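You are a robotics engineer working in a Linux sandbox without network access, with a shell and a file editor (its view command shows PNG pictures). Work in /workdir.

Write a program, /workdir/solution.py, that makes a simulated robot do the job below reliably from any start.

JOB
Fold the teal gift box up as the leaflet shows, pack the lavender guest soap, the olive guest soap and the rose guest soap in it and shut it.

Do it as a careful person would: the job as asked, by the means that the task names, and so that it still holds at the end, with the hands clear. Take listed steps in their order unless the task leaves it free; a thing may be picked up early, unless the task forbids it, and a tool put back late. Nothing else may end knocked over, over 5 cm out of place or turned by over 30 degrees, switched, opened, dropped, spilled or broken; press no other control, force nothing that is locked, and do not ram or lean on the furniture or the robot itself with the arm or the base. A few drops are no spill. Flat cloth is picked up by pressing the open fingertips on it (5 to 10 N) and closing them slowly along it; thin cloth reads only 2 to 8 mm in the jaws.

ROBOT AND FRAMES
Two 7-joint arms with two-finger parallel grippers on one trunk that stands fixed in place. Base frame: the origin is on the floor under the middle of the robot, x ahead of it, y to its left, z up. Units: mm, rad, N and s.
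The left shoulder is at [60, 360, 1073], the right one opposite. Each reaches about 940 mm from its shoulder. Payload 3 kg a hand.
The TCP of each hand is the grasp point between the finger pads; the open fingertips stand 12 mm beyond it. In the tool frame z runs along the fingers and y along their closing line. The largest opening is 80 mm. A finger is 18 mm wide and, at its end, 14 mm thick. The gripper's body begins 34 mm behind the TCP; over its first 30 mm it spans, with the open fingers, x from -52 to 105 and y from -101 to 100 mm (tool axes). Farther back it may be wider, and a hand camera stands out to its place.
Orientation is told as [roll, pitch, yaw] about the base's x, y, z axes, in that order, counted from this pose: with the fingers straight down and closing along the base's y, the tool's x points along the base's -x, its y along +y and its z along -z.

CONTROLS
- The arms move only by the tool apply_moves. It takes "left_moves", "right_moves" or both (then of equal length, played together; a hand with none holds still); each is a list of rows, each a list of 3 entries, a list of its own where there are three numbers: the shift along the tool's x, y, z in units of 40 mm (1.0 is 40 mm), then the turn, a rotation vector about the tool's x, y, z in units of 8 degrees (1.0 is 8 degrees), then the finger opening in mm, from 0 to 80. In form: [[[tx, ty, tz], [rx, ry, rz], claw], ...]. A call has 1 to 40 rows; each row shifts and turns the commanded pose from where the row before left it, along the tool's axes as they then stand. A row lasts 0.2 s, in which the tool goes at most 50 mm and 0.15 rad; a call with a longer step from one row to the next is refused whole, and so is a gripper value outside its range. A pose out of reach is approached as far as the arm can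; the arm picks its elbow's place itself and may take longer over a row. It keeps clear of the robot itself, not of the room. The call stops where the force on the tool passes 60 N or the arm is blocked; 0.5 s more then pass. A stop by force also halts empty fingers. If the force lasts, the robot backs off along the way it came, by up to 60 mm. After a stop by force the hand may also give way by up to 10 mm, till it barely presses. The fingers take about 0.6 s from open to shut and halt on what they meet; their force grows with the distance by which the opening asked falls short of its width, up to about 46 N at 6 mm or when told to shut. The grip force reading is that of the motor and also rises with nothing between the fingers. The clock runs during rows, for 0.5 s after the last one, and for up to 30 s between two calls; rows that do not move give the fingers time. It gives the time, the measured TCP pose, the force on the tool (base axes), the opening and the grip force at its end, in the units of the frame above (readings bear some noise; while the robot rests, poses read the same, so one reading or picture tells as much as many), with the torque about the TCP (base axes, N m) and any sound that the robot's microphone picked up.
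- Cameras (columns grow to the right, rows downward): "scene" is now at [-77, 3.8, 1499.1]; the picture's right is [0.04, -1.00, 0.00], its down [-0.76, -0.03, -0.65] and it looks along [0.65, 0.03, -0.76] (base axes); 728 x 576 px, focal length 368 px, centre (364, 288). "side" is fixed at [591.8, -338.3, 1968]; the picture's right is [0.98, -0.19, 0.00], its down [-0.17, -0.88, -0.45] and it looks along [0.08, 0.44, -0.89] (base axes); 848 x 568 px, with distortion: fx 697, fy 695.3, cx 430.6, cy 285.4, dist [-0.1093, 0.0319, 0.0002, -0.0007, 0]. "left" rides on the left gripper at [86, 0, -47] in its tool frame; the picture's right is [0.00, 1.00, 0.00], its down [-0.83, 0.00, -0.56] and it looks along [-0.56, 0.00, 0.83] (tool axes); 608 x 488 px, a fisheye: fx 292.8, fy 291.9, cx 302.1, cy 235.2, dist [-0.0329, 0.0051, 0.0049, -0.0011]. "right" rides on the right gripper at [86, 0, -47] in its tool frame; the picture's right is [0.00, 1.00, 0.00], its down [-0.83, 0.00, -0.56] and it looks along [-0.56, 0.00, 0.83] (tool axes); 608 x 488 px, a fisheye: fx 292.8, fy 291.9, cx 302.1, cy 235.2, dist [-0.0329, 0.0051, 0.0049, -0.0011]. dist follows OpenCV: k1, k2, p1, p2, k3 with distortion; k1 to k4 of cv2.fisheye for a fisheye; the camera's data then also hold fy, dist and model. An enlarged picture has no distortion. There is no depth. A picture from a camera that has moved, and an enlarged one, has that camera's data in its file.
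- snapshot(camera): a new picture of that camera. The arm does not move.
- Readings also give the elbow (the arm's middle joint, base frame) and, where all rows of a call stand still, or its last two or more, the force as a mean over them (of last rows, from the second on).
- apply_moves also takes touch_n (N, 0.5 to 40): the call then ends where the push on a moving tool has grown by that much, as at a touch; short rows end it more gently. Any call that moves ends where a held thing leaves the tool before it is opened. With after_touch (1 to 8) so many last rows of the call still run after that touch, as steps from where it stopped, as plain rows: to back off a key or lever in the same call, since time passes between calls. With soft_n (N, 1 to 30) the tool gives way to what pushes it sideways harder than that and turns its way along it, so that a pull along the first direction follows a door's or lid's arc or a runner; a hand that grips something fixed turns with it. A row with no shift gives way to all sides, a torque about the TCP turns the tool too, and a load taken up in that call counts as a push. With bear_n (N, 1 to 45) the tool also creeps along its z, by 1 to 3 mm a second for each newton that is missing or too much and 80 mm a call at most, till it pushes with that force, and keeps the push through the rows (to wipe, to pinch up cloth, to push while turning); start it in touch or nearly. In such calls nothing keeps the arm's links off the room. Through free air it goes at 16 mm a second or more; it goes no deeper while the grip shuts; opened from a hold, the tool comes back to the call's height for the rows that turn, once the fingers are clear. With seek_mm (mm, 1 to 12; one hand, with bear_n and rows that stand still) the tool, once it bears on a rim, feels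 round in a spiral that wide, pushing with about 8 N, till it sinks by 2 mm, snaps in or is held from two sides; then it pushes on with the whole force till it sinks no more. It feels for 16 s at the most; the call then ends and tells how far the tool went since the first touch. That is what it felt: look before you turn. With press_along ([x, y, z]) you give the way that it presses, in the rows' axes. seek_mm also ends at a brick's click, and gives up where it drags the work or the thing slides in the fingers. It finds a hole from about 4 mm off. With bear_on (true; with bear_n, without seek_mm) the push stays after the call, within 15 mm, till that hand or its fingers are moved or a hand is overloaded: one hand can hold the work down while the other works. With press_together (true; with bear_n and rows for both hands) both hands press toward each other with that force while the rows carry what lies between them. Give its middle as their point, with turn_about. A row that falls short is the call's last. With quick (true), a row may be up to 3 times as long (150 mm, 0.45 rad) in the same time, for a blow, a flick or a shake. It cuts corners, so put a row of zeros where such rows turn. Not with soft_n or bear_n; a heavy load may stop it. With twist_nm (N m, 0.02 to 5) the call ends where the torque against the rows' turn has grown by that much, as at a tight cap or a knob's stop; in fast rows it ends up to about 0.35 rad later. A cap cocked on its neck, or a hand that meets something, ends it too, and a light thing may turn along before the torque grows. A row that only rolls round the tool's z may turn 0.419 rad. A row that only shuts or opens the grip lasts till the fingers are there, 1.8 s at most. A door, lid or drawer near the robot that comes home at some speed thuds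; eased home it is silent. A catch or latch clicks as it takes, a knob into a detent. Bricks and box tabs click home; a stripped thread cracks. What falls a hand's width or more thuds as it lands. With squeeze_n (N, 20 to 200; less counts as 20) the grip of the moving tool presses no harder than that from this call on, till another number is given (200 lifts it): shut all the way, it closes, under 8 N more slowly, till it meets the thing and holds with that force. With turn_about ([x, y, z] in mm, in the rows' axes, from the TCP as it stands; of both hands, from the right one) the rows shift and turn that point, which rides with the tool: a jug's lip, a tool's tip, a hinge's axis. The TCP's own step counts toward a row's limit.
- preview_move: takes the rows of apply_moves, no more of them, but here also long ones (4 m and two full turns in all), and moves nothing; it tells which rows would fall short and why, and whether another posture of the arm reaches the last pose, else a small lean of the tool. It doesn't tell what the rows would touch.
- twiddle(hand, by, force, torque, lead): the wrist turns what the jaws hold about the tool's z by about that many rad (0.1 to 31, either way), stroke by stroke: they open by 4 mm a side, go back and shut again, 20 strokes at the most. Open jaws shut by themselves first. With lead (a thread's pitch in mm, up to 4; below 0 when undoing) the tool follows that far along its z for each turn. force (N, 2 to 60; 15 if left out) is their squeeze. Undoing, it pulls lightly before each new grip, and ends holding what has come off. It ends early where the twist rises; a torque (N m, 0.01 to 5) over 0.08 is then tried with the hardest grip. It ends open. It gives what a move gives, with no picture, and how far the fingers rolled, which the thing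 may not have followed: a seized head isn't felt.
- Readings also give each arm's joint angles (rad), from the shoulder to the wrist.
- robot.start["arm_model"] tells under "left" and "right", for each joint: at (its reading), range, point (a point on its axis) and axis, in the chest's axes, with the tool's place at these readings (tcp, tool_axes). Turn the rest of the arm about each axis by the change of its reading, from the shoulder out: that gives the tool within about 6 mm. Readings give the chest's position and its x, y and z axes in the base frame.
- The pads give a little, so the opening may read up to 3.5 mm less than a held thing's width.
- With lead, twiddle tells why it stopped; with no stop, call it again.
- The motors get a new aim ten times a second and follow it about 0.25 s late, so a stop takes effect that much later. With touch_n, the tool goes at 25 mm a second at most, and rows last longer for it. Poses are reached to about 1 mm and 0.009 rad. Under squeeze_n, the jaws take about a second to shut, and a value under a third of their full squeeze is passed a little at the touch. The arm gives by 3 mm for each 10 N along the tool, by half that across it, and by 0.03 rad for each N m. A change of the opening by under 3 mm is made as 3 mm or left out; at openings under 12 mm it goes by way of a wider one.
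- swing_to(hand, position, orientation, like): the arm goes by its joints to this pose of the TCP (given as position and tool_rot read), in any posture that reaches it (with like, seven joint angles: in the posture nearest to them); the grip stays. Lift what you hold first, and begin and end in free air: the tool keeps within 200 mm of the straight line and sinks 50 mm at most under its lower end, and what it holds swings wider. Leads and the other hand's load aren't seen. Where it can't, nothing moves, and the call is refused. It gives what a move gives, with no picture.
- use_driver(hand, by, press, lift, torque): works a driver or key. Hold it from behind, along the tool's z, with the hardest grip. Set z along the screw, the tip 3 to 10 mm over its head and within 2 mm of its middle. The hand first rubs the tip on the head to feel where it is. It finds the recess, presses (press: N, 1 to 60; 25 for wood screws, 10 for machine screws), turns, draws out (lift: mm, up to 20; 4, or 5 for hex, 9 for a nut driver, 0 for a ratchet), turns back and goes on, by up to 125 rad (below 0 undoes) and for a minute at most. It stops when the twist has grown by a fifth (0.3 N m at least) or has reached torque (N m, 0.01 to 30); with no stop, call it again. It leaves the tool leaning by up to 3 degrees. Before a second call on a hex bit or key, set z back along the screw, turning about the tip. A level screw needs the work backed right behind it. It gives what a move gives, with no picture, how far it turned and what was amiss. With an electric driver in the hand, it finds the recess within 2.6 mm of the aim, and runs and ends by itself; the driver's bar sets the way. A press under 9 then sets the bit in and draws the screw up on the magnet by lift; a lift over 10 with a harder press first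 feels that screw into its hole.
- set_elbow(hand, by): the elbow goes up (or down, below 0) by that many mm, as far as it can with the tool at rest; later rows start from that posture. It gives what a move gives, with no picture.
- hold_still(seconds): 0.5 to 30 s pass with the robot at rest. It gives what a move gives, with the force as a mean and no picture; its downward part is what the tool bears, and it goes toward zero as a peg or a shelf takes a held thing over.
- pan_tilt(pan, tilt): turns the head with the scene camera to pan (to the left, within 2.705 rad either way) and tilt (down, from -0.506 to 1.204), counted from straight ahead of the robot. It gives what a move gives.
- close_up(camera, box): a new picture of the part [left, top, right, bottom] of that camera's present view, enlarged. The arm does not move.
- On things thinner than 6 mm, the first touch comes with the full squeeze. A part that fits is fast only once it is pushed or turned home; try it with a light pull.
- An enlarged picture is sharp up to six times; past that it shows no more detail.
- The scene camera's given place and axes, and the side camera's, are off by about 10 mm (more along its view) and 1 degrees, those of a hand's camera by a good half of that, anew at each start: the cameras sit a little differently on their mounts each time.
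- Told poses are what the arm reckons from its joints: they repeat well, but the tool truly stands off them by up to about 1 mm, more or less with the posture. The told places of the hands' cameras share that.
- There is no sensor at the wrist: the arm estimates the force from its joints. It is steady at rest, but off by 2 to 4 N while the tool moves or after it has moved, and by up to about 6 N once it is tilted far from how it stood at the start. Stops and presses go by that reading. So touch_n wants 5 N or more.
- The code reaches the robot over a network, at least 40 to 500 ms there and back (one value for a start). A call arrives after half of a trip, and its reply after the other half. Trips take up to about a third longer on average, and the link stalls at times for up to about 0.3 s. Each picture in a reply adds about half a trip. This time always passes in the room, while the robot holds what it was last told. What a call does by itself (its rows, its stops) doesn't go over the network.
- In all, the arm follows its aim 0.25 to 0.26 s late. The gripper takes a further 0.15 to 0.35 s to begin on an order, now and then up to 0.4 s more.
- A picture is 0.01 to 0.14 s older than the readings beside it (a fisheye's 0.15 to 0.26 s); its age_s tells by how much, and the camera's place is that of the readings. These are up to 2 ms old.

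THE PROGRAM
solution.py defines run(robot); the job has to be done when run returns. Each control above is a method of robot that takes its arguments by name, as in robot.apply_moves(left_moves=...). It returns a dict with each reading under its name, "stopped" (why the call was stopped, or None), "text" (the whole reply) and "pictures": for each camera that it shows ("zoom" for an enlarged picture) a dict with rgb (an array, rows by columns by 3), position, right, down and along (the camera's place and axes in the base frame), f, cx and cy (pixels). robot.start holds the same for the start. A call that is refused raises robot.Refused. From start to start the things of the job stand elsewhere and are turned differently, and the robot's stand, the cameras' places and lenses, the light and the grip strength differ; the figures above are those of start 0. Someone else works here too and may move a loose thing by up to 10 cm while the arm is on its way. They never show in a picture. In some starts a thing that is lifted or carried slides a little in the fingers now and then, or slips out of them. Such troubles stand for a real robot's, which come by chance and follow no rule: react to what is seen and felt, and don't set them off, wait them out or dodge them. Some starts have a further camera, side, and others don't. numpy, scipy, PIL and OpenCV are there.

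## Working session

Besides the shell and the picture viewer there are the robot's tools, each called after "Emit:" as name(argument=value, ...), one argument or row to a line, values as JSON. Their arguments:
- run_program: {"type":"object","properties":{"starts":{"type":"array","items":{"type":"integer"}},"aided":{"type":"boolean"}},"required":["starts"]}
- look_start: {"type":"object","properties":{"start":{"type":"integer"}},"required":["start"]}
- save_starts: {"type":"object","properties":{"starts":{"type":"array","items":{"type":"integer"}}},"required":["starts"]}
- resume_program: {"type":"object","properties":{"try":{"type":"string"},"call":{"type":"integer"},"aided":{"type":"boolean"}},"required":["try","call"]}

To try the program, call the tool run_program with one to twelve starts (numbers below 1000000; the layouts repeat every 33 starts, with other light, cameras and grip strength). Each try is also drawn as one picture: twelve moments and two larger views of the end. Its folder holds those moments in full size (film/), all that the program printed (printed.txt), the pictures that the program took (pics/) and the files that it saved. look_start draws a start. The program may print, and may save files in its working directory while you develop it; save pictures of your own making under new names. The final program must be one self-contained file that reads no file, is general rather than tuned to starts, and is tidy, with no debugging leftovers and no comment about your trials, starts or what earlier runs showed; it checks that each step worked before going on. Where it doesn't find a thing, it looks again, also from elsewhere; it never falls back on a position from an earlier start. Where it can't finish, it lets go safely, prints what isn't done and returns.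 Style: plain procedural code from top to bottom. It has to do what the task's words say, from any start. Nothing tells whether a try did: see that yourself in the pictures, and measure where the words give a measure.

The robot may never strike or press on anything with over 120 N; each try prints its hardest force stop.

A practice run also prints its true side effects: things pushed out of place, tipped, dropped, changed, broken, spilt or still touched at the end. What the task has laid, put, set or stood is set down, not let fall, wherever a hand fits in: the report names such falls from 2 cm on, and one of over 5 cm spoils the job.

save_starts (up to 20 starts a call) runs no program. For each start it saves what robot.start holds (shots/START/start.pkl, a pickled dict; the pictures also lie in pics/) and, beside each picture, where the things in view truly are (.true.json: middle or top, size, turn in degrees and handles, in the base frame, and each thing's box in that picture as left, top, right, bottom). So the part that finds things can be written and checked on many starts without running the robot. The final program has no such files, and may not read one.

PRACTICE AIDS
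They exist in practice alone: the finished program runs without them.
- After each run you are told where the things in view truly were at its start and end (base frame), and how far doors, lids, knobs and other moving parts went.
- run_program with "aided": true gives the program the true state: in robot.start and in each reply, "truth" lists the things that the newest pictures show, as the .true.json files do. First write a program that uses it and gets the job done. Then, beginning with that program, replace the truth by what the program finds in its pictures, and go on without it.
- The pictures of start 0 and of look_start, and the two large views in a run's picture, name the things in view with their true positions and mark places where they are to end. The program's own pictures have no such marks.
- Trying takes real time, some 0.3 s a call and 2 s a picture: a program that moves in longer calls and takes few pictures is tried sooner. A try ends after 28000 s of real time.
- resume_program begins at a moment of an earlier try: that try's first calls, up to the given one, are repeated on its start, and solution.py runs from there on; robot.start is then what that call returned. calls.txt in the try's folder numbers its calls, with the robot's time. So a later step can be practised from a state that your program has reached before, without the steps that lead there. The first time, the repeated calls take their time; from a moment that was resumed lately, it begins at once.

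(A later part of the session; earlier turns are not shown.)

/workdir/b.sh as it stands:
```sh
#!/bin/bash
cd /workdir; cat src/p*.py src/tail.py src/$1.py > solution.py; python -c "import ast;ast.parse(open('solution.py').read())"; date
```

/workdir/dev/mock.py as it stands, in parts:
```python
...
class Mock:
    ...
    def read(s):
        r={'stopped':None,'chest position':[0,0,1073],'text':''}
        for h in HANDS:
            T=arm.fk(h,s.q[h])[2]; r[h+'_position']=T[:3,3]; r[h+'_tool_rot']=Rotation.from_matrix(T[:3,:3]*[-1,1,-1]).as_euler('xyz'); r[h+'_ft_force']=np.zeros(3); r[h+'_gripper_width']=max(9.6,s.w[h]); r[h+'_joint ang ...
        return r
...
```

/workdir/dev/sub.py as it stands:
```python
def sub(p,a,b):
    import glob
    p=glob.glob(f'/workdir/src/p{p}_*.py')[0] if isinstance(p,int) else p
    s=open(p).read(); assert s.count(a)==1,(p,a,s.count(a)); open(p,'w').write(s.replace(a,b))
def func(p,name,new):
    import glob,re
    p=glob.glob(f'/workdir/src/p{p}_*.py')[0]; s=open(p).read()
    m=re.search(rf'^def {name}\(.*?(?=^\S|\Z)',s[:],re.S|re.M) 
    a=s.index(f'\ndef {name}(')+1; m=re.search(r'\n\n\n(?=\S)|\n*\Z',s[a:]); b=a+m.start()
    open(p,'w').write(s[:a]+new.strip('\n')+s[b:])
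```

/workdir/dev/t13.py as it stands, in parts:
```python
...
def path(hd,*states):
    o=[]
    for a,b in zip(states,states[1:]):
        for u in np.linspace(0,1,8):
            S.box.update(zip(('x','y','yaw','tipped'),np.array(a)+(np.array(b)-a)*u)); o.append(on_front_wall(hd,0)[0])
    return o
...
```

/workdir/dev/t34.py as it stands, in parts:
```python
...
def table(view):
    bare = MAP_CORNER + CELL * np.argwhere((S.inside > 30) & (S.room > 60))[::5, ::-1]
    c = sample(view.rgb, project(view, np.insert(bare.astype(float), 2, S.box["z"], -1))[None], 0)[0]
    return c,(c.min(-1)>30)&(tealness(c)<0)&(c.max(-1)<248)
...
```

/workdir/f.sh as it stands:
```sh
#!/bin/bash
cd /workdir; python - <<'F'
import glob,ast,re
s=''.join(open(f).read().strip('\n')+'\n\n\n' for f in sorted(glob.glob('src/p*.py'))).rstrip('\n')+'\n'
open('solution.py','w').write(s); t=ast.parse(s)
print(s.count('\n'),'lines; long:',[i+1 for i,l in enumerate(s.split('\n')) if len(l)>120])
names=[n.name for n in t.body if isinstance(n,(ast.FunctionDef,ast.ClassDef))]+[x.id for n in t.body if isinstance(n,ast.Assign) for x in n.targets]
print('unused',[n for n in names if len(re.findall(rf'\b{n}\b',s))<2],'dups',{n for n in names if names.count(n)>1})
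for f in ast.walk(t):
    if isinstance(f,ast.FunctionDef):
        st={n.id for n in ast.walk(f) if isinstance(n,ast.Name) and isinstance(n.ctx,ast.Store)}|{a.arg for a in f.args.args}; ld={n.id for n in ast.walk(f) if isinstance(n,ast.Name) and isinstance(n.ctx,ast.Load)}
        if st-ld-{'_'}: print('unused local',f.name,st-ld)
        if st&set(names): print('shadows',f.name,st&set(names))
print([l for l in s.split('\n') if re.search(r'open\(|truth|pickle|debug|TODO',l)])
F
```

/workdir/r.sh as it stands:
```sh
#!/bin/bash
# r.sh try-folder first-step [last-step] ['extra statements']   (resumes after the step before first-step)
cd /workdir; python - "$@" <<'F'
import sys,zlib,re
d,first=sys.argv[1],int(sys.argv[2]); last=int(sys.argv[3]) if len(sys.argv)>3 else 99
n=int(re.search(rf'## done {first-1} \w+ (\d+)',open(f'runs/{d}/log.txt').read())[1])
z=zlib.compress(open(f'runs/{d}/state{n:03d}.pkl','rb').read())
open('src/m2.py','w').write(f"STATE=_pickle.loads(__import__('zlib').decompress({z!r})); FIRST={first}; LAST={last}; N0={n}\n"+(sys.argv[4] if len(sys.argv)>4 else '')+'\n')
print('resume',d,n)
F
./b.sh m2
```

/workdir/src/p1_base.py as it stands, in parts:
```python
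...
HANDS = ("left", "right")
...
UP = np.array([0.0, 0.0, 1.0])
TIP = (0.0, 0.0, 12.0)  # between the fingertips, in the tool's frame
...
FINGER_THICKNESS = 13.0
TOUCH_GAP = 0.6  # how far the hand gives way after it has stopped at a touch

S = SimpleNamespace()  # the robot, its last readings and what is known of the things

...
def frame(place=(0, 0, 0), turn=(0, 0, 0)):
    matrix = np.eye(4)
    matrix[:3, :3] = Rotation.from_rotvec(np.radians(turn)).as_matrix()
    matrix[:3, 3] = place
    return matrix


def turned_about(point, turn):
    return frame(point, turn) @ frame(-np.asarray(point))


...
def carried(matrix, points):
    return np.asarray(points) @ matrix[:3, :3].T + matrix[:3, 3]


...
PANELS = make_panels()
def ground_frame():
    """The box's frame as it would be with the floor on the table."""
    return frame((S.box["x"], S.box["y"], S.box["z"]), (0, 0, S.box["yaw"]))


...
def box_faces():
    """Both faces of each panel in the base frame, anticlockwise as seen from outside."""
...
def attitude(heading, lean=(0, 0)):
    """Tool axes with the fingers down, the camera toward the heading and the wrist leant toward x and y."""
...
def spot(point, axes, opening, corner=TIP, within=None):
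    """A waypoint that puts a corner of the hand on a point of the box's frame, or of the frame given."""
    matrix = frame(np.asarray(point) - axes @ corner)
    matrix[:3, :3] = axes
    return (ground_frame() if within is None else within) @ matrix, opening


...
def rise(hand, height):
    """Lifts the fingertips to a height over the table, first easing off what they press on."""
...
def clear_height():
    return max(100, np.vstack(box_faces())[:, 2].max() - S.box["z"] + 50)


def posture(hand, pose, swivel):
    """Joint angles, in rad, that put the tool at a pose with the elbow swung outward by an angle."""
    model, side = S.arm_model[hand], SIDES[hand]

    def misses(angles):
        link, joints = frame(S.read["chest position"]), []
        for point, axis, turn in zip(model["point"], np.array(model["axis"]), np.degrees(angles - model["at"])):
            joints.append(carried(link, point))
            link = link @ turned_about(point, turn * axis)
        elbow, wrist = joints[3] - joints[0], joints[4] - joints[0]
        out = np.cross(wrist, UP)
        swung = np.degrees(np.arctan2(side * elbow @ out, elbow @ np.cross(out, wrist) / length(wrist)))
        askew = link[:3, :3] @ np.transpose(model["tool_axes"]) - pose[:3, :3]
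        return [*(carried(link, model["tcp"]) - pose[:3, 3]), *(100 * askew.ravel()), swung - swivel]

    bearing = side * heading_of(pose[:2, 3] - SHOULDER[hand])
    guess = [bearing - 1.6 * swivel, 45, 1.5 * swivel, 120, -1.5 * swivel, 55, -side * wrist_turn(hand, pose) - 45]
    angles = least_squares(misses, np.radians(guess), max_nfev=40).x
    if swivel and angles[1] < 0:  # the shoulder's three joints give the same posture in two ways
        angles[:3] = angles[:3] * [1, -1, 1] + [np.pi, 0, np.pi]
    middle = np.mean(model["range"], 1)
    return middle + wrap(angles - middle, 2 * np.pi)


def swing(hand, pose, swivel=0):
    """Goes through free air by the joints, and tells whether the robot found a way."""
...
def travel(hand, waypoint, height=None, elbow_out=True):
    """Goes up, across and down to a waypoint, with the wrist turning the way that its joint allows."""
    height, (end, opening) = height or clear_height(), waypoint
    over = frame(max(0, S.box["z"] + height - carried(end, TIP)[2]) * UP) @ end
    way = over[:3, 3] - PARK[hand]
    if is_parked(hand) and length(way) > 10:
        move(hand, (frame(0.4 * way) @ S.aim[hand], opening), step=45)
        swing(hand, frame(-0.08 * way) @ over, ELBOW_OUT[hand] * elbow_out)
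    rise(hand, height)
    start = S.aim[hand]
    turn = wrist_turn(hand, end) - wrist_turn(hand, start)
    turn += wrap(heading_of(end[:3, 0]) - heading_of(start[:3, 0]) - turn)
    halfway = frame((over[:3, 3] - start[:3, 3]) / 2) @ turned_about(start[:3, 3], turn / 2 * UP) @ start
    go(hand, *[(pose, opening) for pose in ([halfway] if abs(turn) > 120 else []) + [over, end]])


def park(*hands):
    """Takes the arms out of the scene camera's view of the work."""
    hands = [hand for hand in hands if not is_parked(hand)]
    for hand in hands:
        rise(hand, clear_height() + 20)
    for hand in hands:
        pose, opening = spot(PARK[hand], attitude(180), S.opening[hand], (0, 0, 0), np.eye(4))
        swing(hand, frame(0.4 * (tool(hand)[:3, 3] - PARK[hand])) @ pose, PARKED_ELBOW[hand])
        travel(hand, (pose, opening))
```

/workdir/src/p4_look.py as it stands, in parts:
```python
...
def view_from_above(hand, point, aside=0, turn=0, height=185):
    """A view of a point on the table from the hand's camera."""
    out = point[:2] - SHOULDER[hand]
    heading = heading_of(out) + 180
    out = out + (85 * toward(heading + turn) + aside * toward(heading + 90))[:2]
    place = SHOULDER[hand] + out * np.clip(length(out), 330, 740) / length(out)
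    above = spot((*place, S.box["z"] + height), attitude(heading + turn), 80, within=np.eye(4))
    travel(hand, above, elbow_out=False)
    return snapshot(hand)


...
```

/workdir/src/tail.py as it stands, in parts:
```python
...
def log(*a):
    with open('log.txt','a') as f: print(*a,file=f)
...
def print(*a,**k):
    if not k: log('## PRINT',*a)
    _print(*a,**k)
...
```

```bash
cd /workdir && grep -E "^(46[2-9]|47[0-7]) " runs/101_start1042/text.txt | cut -c1-260; grep -E "^466 " runs/101_start1042/log.txt; cat > solution.py <<'F'
def run(robot):
    print(robot.start["left_position"])
F
```

```text
462 ['4.50 times; it has an f, cx and cy of its own']
463 ['4.36 times; it has an f, cx and cy of its own']
464 ['4.92 times; it has an f, cx and cy of its own']
465 ['left_joint angles: [-1.616, 0.853, 1.88, 2.4, -0.864, 1.239, 0.778]', 'left_elbow: [128.9, 585.2, 1300.2]', 'right_joint angles: [0.459, -0.864, -0.154, 2.7, -0.12, 1.302, 0.391]', 'right_elbow: [-102.1, -454.1, 1339.9]', "left joints allow a turn about 
466 ['left_joint angles: [0.419, 0.607, -0.002, 1.487, 0.003, 1.045, -1.836]', 'left_elbow: [287.0, 258.8, 1285.0]', 'right_joint angles: [0.459, -0.862, -0.154, 2.7, -0.12, 1.302, 0.391]', 'right_elbow: [-102.1, -454.1, 1339.9]']
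467 ['left_joint angles: [0.433, 0.888, 0.014, 1.248, -0.019, 1.009, -1.799]', 'left_elbow: [329.0, 234.2, 1207.9]', 'right_joint angles: [0.459, -0.862, -0.154, 2.7, -0.12, 1.302, 0.391]', 'right_elbow: [-102.1, -454.1, 1339.9]', "left joints allow a turn abo
468 ['taken']
469 ['left_joint angles: [0.429, 0.913, 0.026, 1.258, -0.021, 0.969, -1.82]', 'left_elbow: [332.1, 233.1, 1200.9]', 'right_joint angles: [0.459, -0.864, -0.154, 2.7, -0.12, 1.302, 0.391]', 'right_elbow: [-102.1, -454.1, 1339.9]', "left joints allow a turn abou
470 ['left_joint angles: [0.426, 0.956, 0.03, 1.244, -0.026, 0.939, -1.829]', 'left_elbow: [338.0, 232.0, 1188.0]', 'right_joint angles: [0.459, -0.862, -0.154, 2.7, -0.12, 1.302, 0.391]', 'right_elbow: [-102.1, -454.1, 1339.9]', "left joints allow a turn abou
471 ['left_joint angles: [0.428, 1.045, 0.03, 1.203, -0.037, 0.895, -1.82]', 'left_elbow: [346.1, 227.2, 1159.9]', 'right_joint angles: [0.459, -0.862, -0.154, 2.7, -0.12, 1.302, 0.391]', 'right_elbow: [-102.1, -454.1, 1339.9]', "left joints allow a turn about
472 ['left_joint angles: [0.428, 1.045, 0.028, 1.204, -0.037, 0.895, -1.82]', 'left_elbow: [346.1, 227.2, 1159.9]', 'right_joint angles: [0.459, -0.862, -0.154, 2.7, -0.12, 1.302, 0.391]', 'right_elbow: [-102.1, -454.1, 1339.9]', "left joints allow a turn abou
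473 ['left_joint angles: [0.442, 0.986, 0.007, 1.23, -0.012, 0.929, -1.833]', 'left_elbow: [338.9, 226.9, 1178.0]', 'right_joint angles: [0.459, -0.862, -0.154, 2.7, -0.12, 1.302, 0.391]', 'right_elbow: [-102.1, -454.1, 1339.9]', "left joints allow a turn abou
474 ['left_joint angles: [0.44, 0.946, 0.01, 1.241, -0.016, 0.958, -1.831]', 'left_elbow: [334.9, 229.0, 1190.9]', 'right_joint angles: [0.459, -0.862, -0.154, 2.7, -0.12, 1.302, 0.391]', 'right_elbow: [-102.1, -454.1, 1339.9]', "left joints allow a turn about
475 ['left_joint angles: [0.419, 0.286, 0.023, 2.449, -0.016, 0.41, -1.831]', 'left_elbow: [212.8, 290.1, 1352.9]', 'right_joint angles: [0.459, -0.862, -0.154, 2.7, -0.12, 1.302, 0.391]', 'right_elbow: [-102.1, -454.1, 1339.9]', "left joints allow a turn abou
476 ['left_joint angles: [0.843, 0.342, -0.398, 2.4, 0.325, 0.435, 0.332]', 'left_elbow: [201.9, 248.9, 1344.8]', 'right_joint angles: [0.459, -0.862, -0.154, 2.7, -0.12, 1.302, 0.391]', 'right_elbow: [-102.1, -454.1, 1339.9]', "left joints allow a turn about 
477 ['left_joint angles: [0.829, 0.37, -0.375, 2.393, 0.351, 0.415, 0.321]', 'left_elbow: [208.3, 244.1, 1339.9]', 'right_joint angles: [0.459, -0.862, -0.154, 2.7, -0.12, 1.302, 0.391]', 'right_elbow: [-102.1, -454.1, 1339.9]', "left joints allow a turn about
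466 t946 pack_soap/take_soap/travel/swing swing left [ 0.4  0.6 -0.   1.5  0.   1.  -1.8] BW=35 box=(558,70,747,-36,0) lave=(597,54,759,-127,0) oliv=(559,80,759,-127,0)
```

```bash
cd /workdir && ls runs/101_start1042/pics | tail -40 | tr '\n' ' '; ls runs/101_start1042/film
```

```text
546_zoom.json 546_zoom.png 547_zoom.json 547_zoom.png 548_zoom.json 548_zoom.png 549_zoom.json 549_zoom.png 550_zoom.json 550_zoom.png 554_left.json 554_left.png 564_zoom.json 564_zoom.png 573_zoom.json 573_zoom.png 574_zoom.json 574_zoom.png 575_zoom.json 575_zoom.png 576_zoom.json 576_zoom.png 577_zoom.json 577_zoom.png 578_zoom.json 578_zoom.png 579_zoom.json 579_zoom.png 580_zoom.json 580_zoom.png 581_zoom.json 581_zoom.png 582_zoom.json 582_zoom.png 583_zoom.json 583_zoom.png 613_zoom.json 613_zoom.png 623_zoom.json 623_zoom.png 00_0s.png
01_39s.png
02_76s.png
03_118s.png
04_179s.png
05_259s.png
06_400s.png
07_552s.png
08_726s.png
09_852s.png
10_998s.png
11_1152s.png
```

```bash
cd /workdir && ./f.sh && cat > dev/swingpath.py <<'F'
import sys,re,pickle,glob,ast,numpy as np
sys.path.insert(0,'/workdir')
exec(open('/workdir/solution.py').read())
np.set_printoptions(suppress=True,precision=0,linewidth=200)
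def fk(hand,angles):
    m=S.arm_model[hand]; link=frame((0,0,1073))
    for p,a,t in zip(m['point'],np.array(m['axis']),np.degrees(angles-m['at'])): link=link@turned_about(p,t*a)
    T=np.eye(4); T[:3,:3]=link[:3,:3]@np.transpose(m['tool_axes']); T[:3,3]=carried(link,m['tcp']); return T
def joints(d):
    J={}
    for l in open(f'runs/{d}/text.txt'):
        n=int(l.split()[0])
        for h in HANDS:
            m=re.search(h+r"_joint angles: (\[.*?\])",l)
            if m: J[n,h]=np.array(ast.literal_eval(m[1]))
    return J
def load(d,n):
    f=max((f for f in glob.glob(f'runs/{d}/state*.pkl') if int(f[-7:-4])<=n),default=sorted(glob.glob(f'runs/{d}/state*.pkl'))[0])
    vars(S).update(pickle.load(open(f,'rb')))
if __name__=='__main__':
    d,n,h=sys.argv[1],int(sys.argv[2]),sys.argv[3]; load(d,n); J=joints(d)
    G=np.linalg.inv(ground_frame()); print('clear',clear_height())
    for name,f in zip(PANELS,box_faces()[::2]):
        if name in('lid','flap','left wing'): print(name,carried(G,f).round().tolist())
    for t in np.linspace(0,1,11):
        T=G@fk(h,J[n-1,h]*(1-t)+J[n,h]*t); print(round(t,1),carried(T,TIP),100*T[:3,2])
F
python dev/swingpath.py 101_start1042 466 left; grep -hE "swing .*box=" runs/0[6-9]*/log.txt runs/1*/log.txt | wc -l;  grep -E "swing .*box=" runs/0[6-9]*/log.txt runs/1*/log.txt | cut -c1-200 | tail -20
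```

```text
1618 lines; long: []
unused ['run'] dups set()
[]
clear 191.4658901579677
lid [[92.0, 98.0, 33.0], [92.0, 186.0, 104.0], [-92.0, 186.0, 104.0], [-92.0, 98.0, 33.0]]
flap [[87.0, 185.0, 103.0], [75.0, 172.0, 141.0], [-75.0, 172.0, 141.0], [-87.0, 185.0, 103.0]]
left wing [[-91.0, 182.0, 99.0], [-89.0, 144.0, 120.0], [-89.0, 117.0, 98.0], [-89.0, 110.0, 88.0], [-89.0, 102.0, 68.0], [-90.0, 99.0, 46.0], [-91.0, 103.0, 35.0]]
0.0 [-21. 146. 259.] [  -0.    0. -100.]
0.1 [-13. 115. 224.] [-13.  -4. -99.]
0.2 [ -6.  88. 189.] [-24.  -5. -97.]
0.3 [  1.  65. 155.] [-32.  -5. -95.]
0.4 [ 12.  46. 126.] [-37.  -3. -93.]
0.5 [ 27.  30. 104.] [-38.  -1. -92.]
0.6 [47. 13. 93.] [-36.   2. -93.]
0.7 [71. -7. 95.] [-31.   3. -95.]
0.8 [ 98. -34. 113.] [-23.   4. -97.]
0.9 [124. -69. 148.] [-12.   3. -99.]
1.0 [ 143. -114.  201.] [   0.   -0. -100.]
4
runs/080_start684/log.txt:523 t1148 shut_lid/tuck_flap/park/swing swing right [ 0.5 -0.4  0.   2.5  0.   1.   0.5] box=(560,109,750,1,0)
runs/090_start742/log.txt:258 t538 fold_ears/fold_ear/travel/swing swing left [-1.   0.8  1.2  2.2 -0.8  0.7 -0.1] box=(583,97,745,-77,0)
runs/090_start742/log.txt:605 t1244 shut_lid/tuck_flap/park/swing swing right [ 0.4 -0.4  0.   2.5  0.   1.   0.4] box=(593,38,745,6,0)
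runs/101_start1042/log.txt:466 t946 pack_soap/take_soap/travel/swing swing left [ 0.4  0.6 -0.   1.5  0.   1.  -1.8] BW=35 box=(558,70,747,-36,0) lave=(597,54,759,-127,0) oliv=(559,80,759,-127,0)
```

```bash
cd /workdir && ./r.sh 101_start1042 18 18
```

```text
resume 101_start1042 461
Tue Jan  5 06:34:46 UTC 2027
```

Emit:
resume_program(
  try="101_start1042",
  call=461,
  aided=true,
)

```text
start 1042: the program ran to its end; ended at 985 s after 28 calls; force stops 0; side effects: none; picture: runs/102_start1042/film.png
truly, at the start (base frame, mm): teal gift box middle [578.0, 254.0, 747.0], turned 20.0 degrees; lavender guest soap middle [659.0, -68.0, 766.0], turned -35.0 degrees; teal gift box inside top [578.0, 256.0, 748.0], turned 20.0 degrees; olive guest soap middle [703.0, -11.0, 766.0], turned -38.0 degrees; rose guest soap middle [747.0, 46.0, 766.0], turned -41.0 degrees; hand towel middle [744.0, -344.0, 1178.0], its own corners [[627.0, -376.0, 1050.0], [861.0, -327.0, 1052.0], [854.0, -305.0, 1060.0], [628.0, -364.0, 1061.0]], 6% lying open; teal gift box back wall middle [550.0, 335.0, 747.0], turned to -0.0 degrees (shut 90.0, open 0.0); soap drying board middle [703.0, -11.0, 750.0], turned -38.0 degrees; teal gift box left back ear middle [436.0, 294.0, 747.0], turned to 0.0 degrees (shut 90.0, open 0.0); teal gift box left side middle [465.0, 214.0, 747.0], turned to 0.0 degrees (shut 90.0, open 0.0); teal gift box lid middle [523.0, 411.0, 747.0], turned to -0.0 degrees (shut 90.0, open 0.0); teal gift box front wall middle [607.0, 173.0, 747.0], turned to -0.0 degrees (shut 90.0, open 0.0); teal gift box left lid wing middle [418.0, 377.0, 747.0], turned to 0.0 degrees (shut 90.0, open 0.0); teal gift box left front ear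 middle [494.0, 131.0, 747.0], turned to -0.0 degrees (shut 90.0, open 0.0); teal gift box wall top middle [616.0, 148.0, 747.0], turned to -0.0 degrees (shut 90.0, open 0.0); teal gift box right back ear middle [663.0, 375.0, 747.0], turned to 0.0 degrees (shut 90.0, open 0.0)
truly, at the end (base frame, mm): teal gift box middle [551.0, 162.0, 747.0], turned 10.0 degrees; lavender guest soap middle [587.0, 176.0, 759.0], turned -82.0 degrees; teal gift box inside top [550.0, 164.0, 748.0], turned 10.0 degrees; olive guest soap middle [544.0, 169.0, 759.0], turned -82.0 degrees; rose guest soap middle [503.0, 163.0, 759.0], turned 99.0 degrees; teal gift box lid flap middle [520.0, 342.0, 869.0], turned to 60.4 degrees (shut 90.0, open 0.0); teal gift box left lid wing middle [439.0, 278.0, 829.0], turned to 94.7 degrees (shut 90.0, open 0.0); teal gift box lid middle [526.0, 303.0, 813.0], turned to -0.2 degrees (shut 90.0, open 0.0); teal gift box right lid wing middle [617.0, 309.0, 829.0], turned to 94.1 degrees (shut 90.0, open 0.0); hand towel middle [744.0, -344.0, 1178.0], its own corners [[627.0, -376.0, 1050.0], [861.0, -327.0, 1052.0], [854.0, -305.0, 1060.0], [628.0, -364.0, 1061.0]], 6% lying open; teal gift box left back ear middle [471.0, 210.0, 771.0], turned to 85.3 degrees (shut 90.0, open 0.0); teal gift box back wall middle [537.0, 241.0, 762.0], turned to 39.7 degrees (shut 90.0, open 0.0)
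truly, parts that move: teal gift box back wall turns from 90 (shut) to 0 (open) degrees: -0 at the start, -0.6 to 90.5 on the way, 39.7 at the end; teal gift box left back ear turns from 90 (shut) to 0 (open) degrees: 0 at the start, -0.6 to 149.7 on the way, 85.3 at the end; teal gift box left side turns from 90 (shut) to 0 (open) degrees: 0 at the start, 0 to 134.5 on the way, 89.4 at the end; teal gift box lid turns from 90 (shut) to 0 (open) degrees: -0 at the start, -0.3 to 0.5 on the way, -0.2 at the end; teal gift box front wall turns from 90 (shut) to 0 (open) degrees: -0 at the start, -0 to 91.6 on the way, 89.4 at the end; teal gift box left lid wing turns from 90 (shut) to 0 (open) degrees: 0 at the start, 0 to 161.9 on the way, 94.7 at the end; teal gift box left front ear turns from 90 (shut) to 0 (open) degrees: -0 at the start, -0.6 to 125.9 on the way, 89.6 at the end; teal gift box wall top turns from 90 (shut) to 0 (open) degrees: -0 at the start, -1.3 to 98 on the way, 91.8 at the end
The box is folded, packed and shut.
```

```bash
cd /workdir && head -16 runs/102_start1042/log.txt | cut -c1-230; python - <<'F'
import sys
sys.argv=['x']
src=open('/workdir/dev/swingpath.py').read().split("if __name__")[0]; exec(src)
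rows=[]
for f in sorted(glob.glob('runs/090*/log.txt')+glob.glob('runs/101*/log.txt')+glob.glob('runs/080*/log.txt')):
    d=f.split('/')[1]; J=joints(d)
    for l in open(f):
        m=re.match(r'(\d+) t\d+ (\S+) swing (\w+)',l)
        if not m: continue
        n,h=int(m[1]),m[3]
        k=max(k for k,hh in J if k<n and hh==h); load(d,n)
        P=np.array([carried(fk(h,J[k,h]*(1-t)+J[n,h]*t),TIP) for t in np.linspace(0,1,11)])
        z=P[:,2]-S.box['z']; rows.append((m[2].split('/')[-3:-1],h,min(z[0],z[-1])-z.min(),z.min()))
import collections
g=collections.defaultdict(list)
for a,h,dip,z in rows: g['/'.join(a),h].append((dip,z))
for k,v in sorted(g.items()):
    v=np.array(v)
    if v[:,0].max()>5: print(k,len(v),'dip med/max',np.median(v[:,0]).round(),v[:,0].max().round(),'zmin',v[:,1].min().round())
F
```

```text
462 t0 snapshot LBE=86 BW=40 LID=0 LW=95 RW=94 FL=60 box=(551,161,747,10,0) lave=(588,175,759,-81,0) oliv=(544,168,759,-81,0) rose=(747,46,766,-41,0) hand=(744,-344,1178,0,0)
463 t940 wait
464 t940 pack_soap/find_soap/soap_views/close_up
## soap lavender scene [596. 176. 759.] 36 err [ 8.2  1.2 -0.4] -0.1
465 t940 pack_soap/find_soap/soap_views/close_up
## soap olive scene [539. 166. 766.] 21 err [-5.3 -1.5  7.1] -0.2
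466 t940 pack_soap/find_soap/soap_views/close_up
## soap rose scene [748.  46. 766.] 36 err [ 0.7  0.2 -0.4] 2.5
467 t943 pack_soap/take_soap/travel L [-20.3 146.7 259. ] F [ 0  2 -1] g80.0 LS=89 RS=89 RBE=86 WT=92 IW=87
468 t947 pack_soap/take_soap/travel/swing swing left [ 0.4  0.6 -0.   1.5  0.   1.  -1.8] LFE=90 RFE=90 FW=89 soap=(703,-11,750,-38,0)
469 t949 pack_soap/take_soap/travel L [ 167.3 -154.   107.3] F [ 1  0 -1] g80.0
470 t949 pack_soap/take_soap/snapshot
## soap rose left [746.  45. 762.] 36 err [-1.1 -0.7 -3.9] 0.5
471 t950 pack_soap/take_soap/travel L [ 165.6 -154.2   85.3] F [0 0 0] g80.0
472 t951 pack_soap/take_soap L [ 165.8 -154.1   58.9] F [ 0  0 -1] g80.0
473 t954 pack_soap/take_soap L [ 165.6 -154.2   15.4] F [-1 -2  0] g80.0
('align_scene_camera/park', 'left') 46 dip med/max 0.0 143.0 zmin 40.0
('come_down/travel', 'right') 130 dip med/max 0.0 63.0 zmin 83.0
('lid_excess/park', 'left') 46 dip med/max 0.0 20.0 zmin 189.0
('match_box/park', 'left') 426 dip med/max 0.0 165.0 zmin 43.0
('match_box/park', 'right') 279 dip med/max 0.0 48.0 zmin 78.0
('press_on/travel', 'right') 51 dip med/max 0.0 40.0 zmin 119.0
('survey/park', 'left') 23 dip med/max 209.0 212.0 zmin 84.0
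('take_soap/travel', 'left') 20 dip med/max 106.0 135.0 zmin 63.0
('tuck_flap/park', 'right') 23 dip med/max 0.0 26.0 zmin 182.0
('view_from_above/travel', 'left') 22 dip med/max 139.0 154.0 zmin 41.0
```

```bash
cd /workdir && python - <<'F'
exec(open('dev/sub.py').read())
sub(1,'''TOUCH_GAP = 0.6  # how far the hand gives way after it has stopped at a touch
''','''TOUCH_GAP = 0.6  # how far the hand gives way after it has stopped at a touch
SWING_DIP = 50  # how far the hand may sink on its way when the arm goes by its joints
''')
sub(1,'''def posture(hand, pose, swivel):''','''def above(pose, height):
    """A pose, raised if need be so that the fingertips are this high over the table."""
    return frame(max(0, S.box["z"] + height - carried(pose, TIP)[2]) * UP) @ pose


def posture(hand, pose, swivel):''')
sub(1,'''    over = frame(max(0, S.box["z"] + height - carried(end, TIP)[2]) * UP) @ end
''','''    over = above(end, height)
''')
sub(1,'''swing(hand, frame(-0.08 * way) @ over, ELBOW''','''swing(hand, above(frame(-0.08 * way) @ over, clear_height() + SWING_DIP), ELBOW''')
sub(1,'''rise(hand, clear_height() + 20)''','''rise(hand, clear_height() + SWING_DIP)''')
sub(4,'''    above = spot((*place, S.box["z"] + height), attitude(heading + turn), 80, within=np.eye(4))
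    travel(hand, above, elbow_out=False)
''','''    viewpoint = spot((*place, S.box["z"] + height), attitude(heading + turn), 80, within=np.eye(4))
    travel(hand, viewpoint, elbow_out=False)
''')
F
./f.sh; grep -h "STOP:" runs/0[89]*/log.txt runs/101*/log.txt | grep -v "held thing" | cut -c1-200 | awk '{print $3}' | sort | uniq -c; grep -c REFUSED runs/0[89]*/log.txt runs/101*/log.txt | grep -v ":0"; ./b.sh m1
```

```text
1624 lines; long: []
unused ['run'] dups set()
[]
runs/080_start27/log.txt:2
runs/080_start29/log.txt:1
runs/080_start684/log.txt:1
runs/087_start29/log.txt:4
runs/090_start739/log.txt:1
runs/101_start755/log.txt:1
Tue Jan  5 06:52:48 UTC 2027
```

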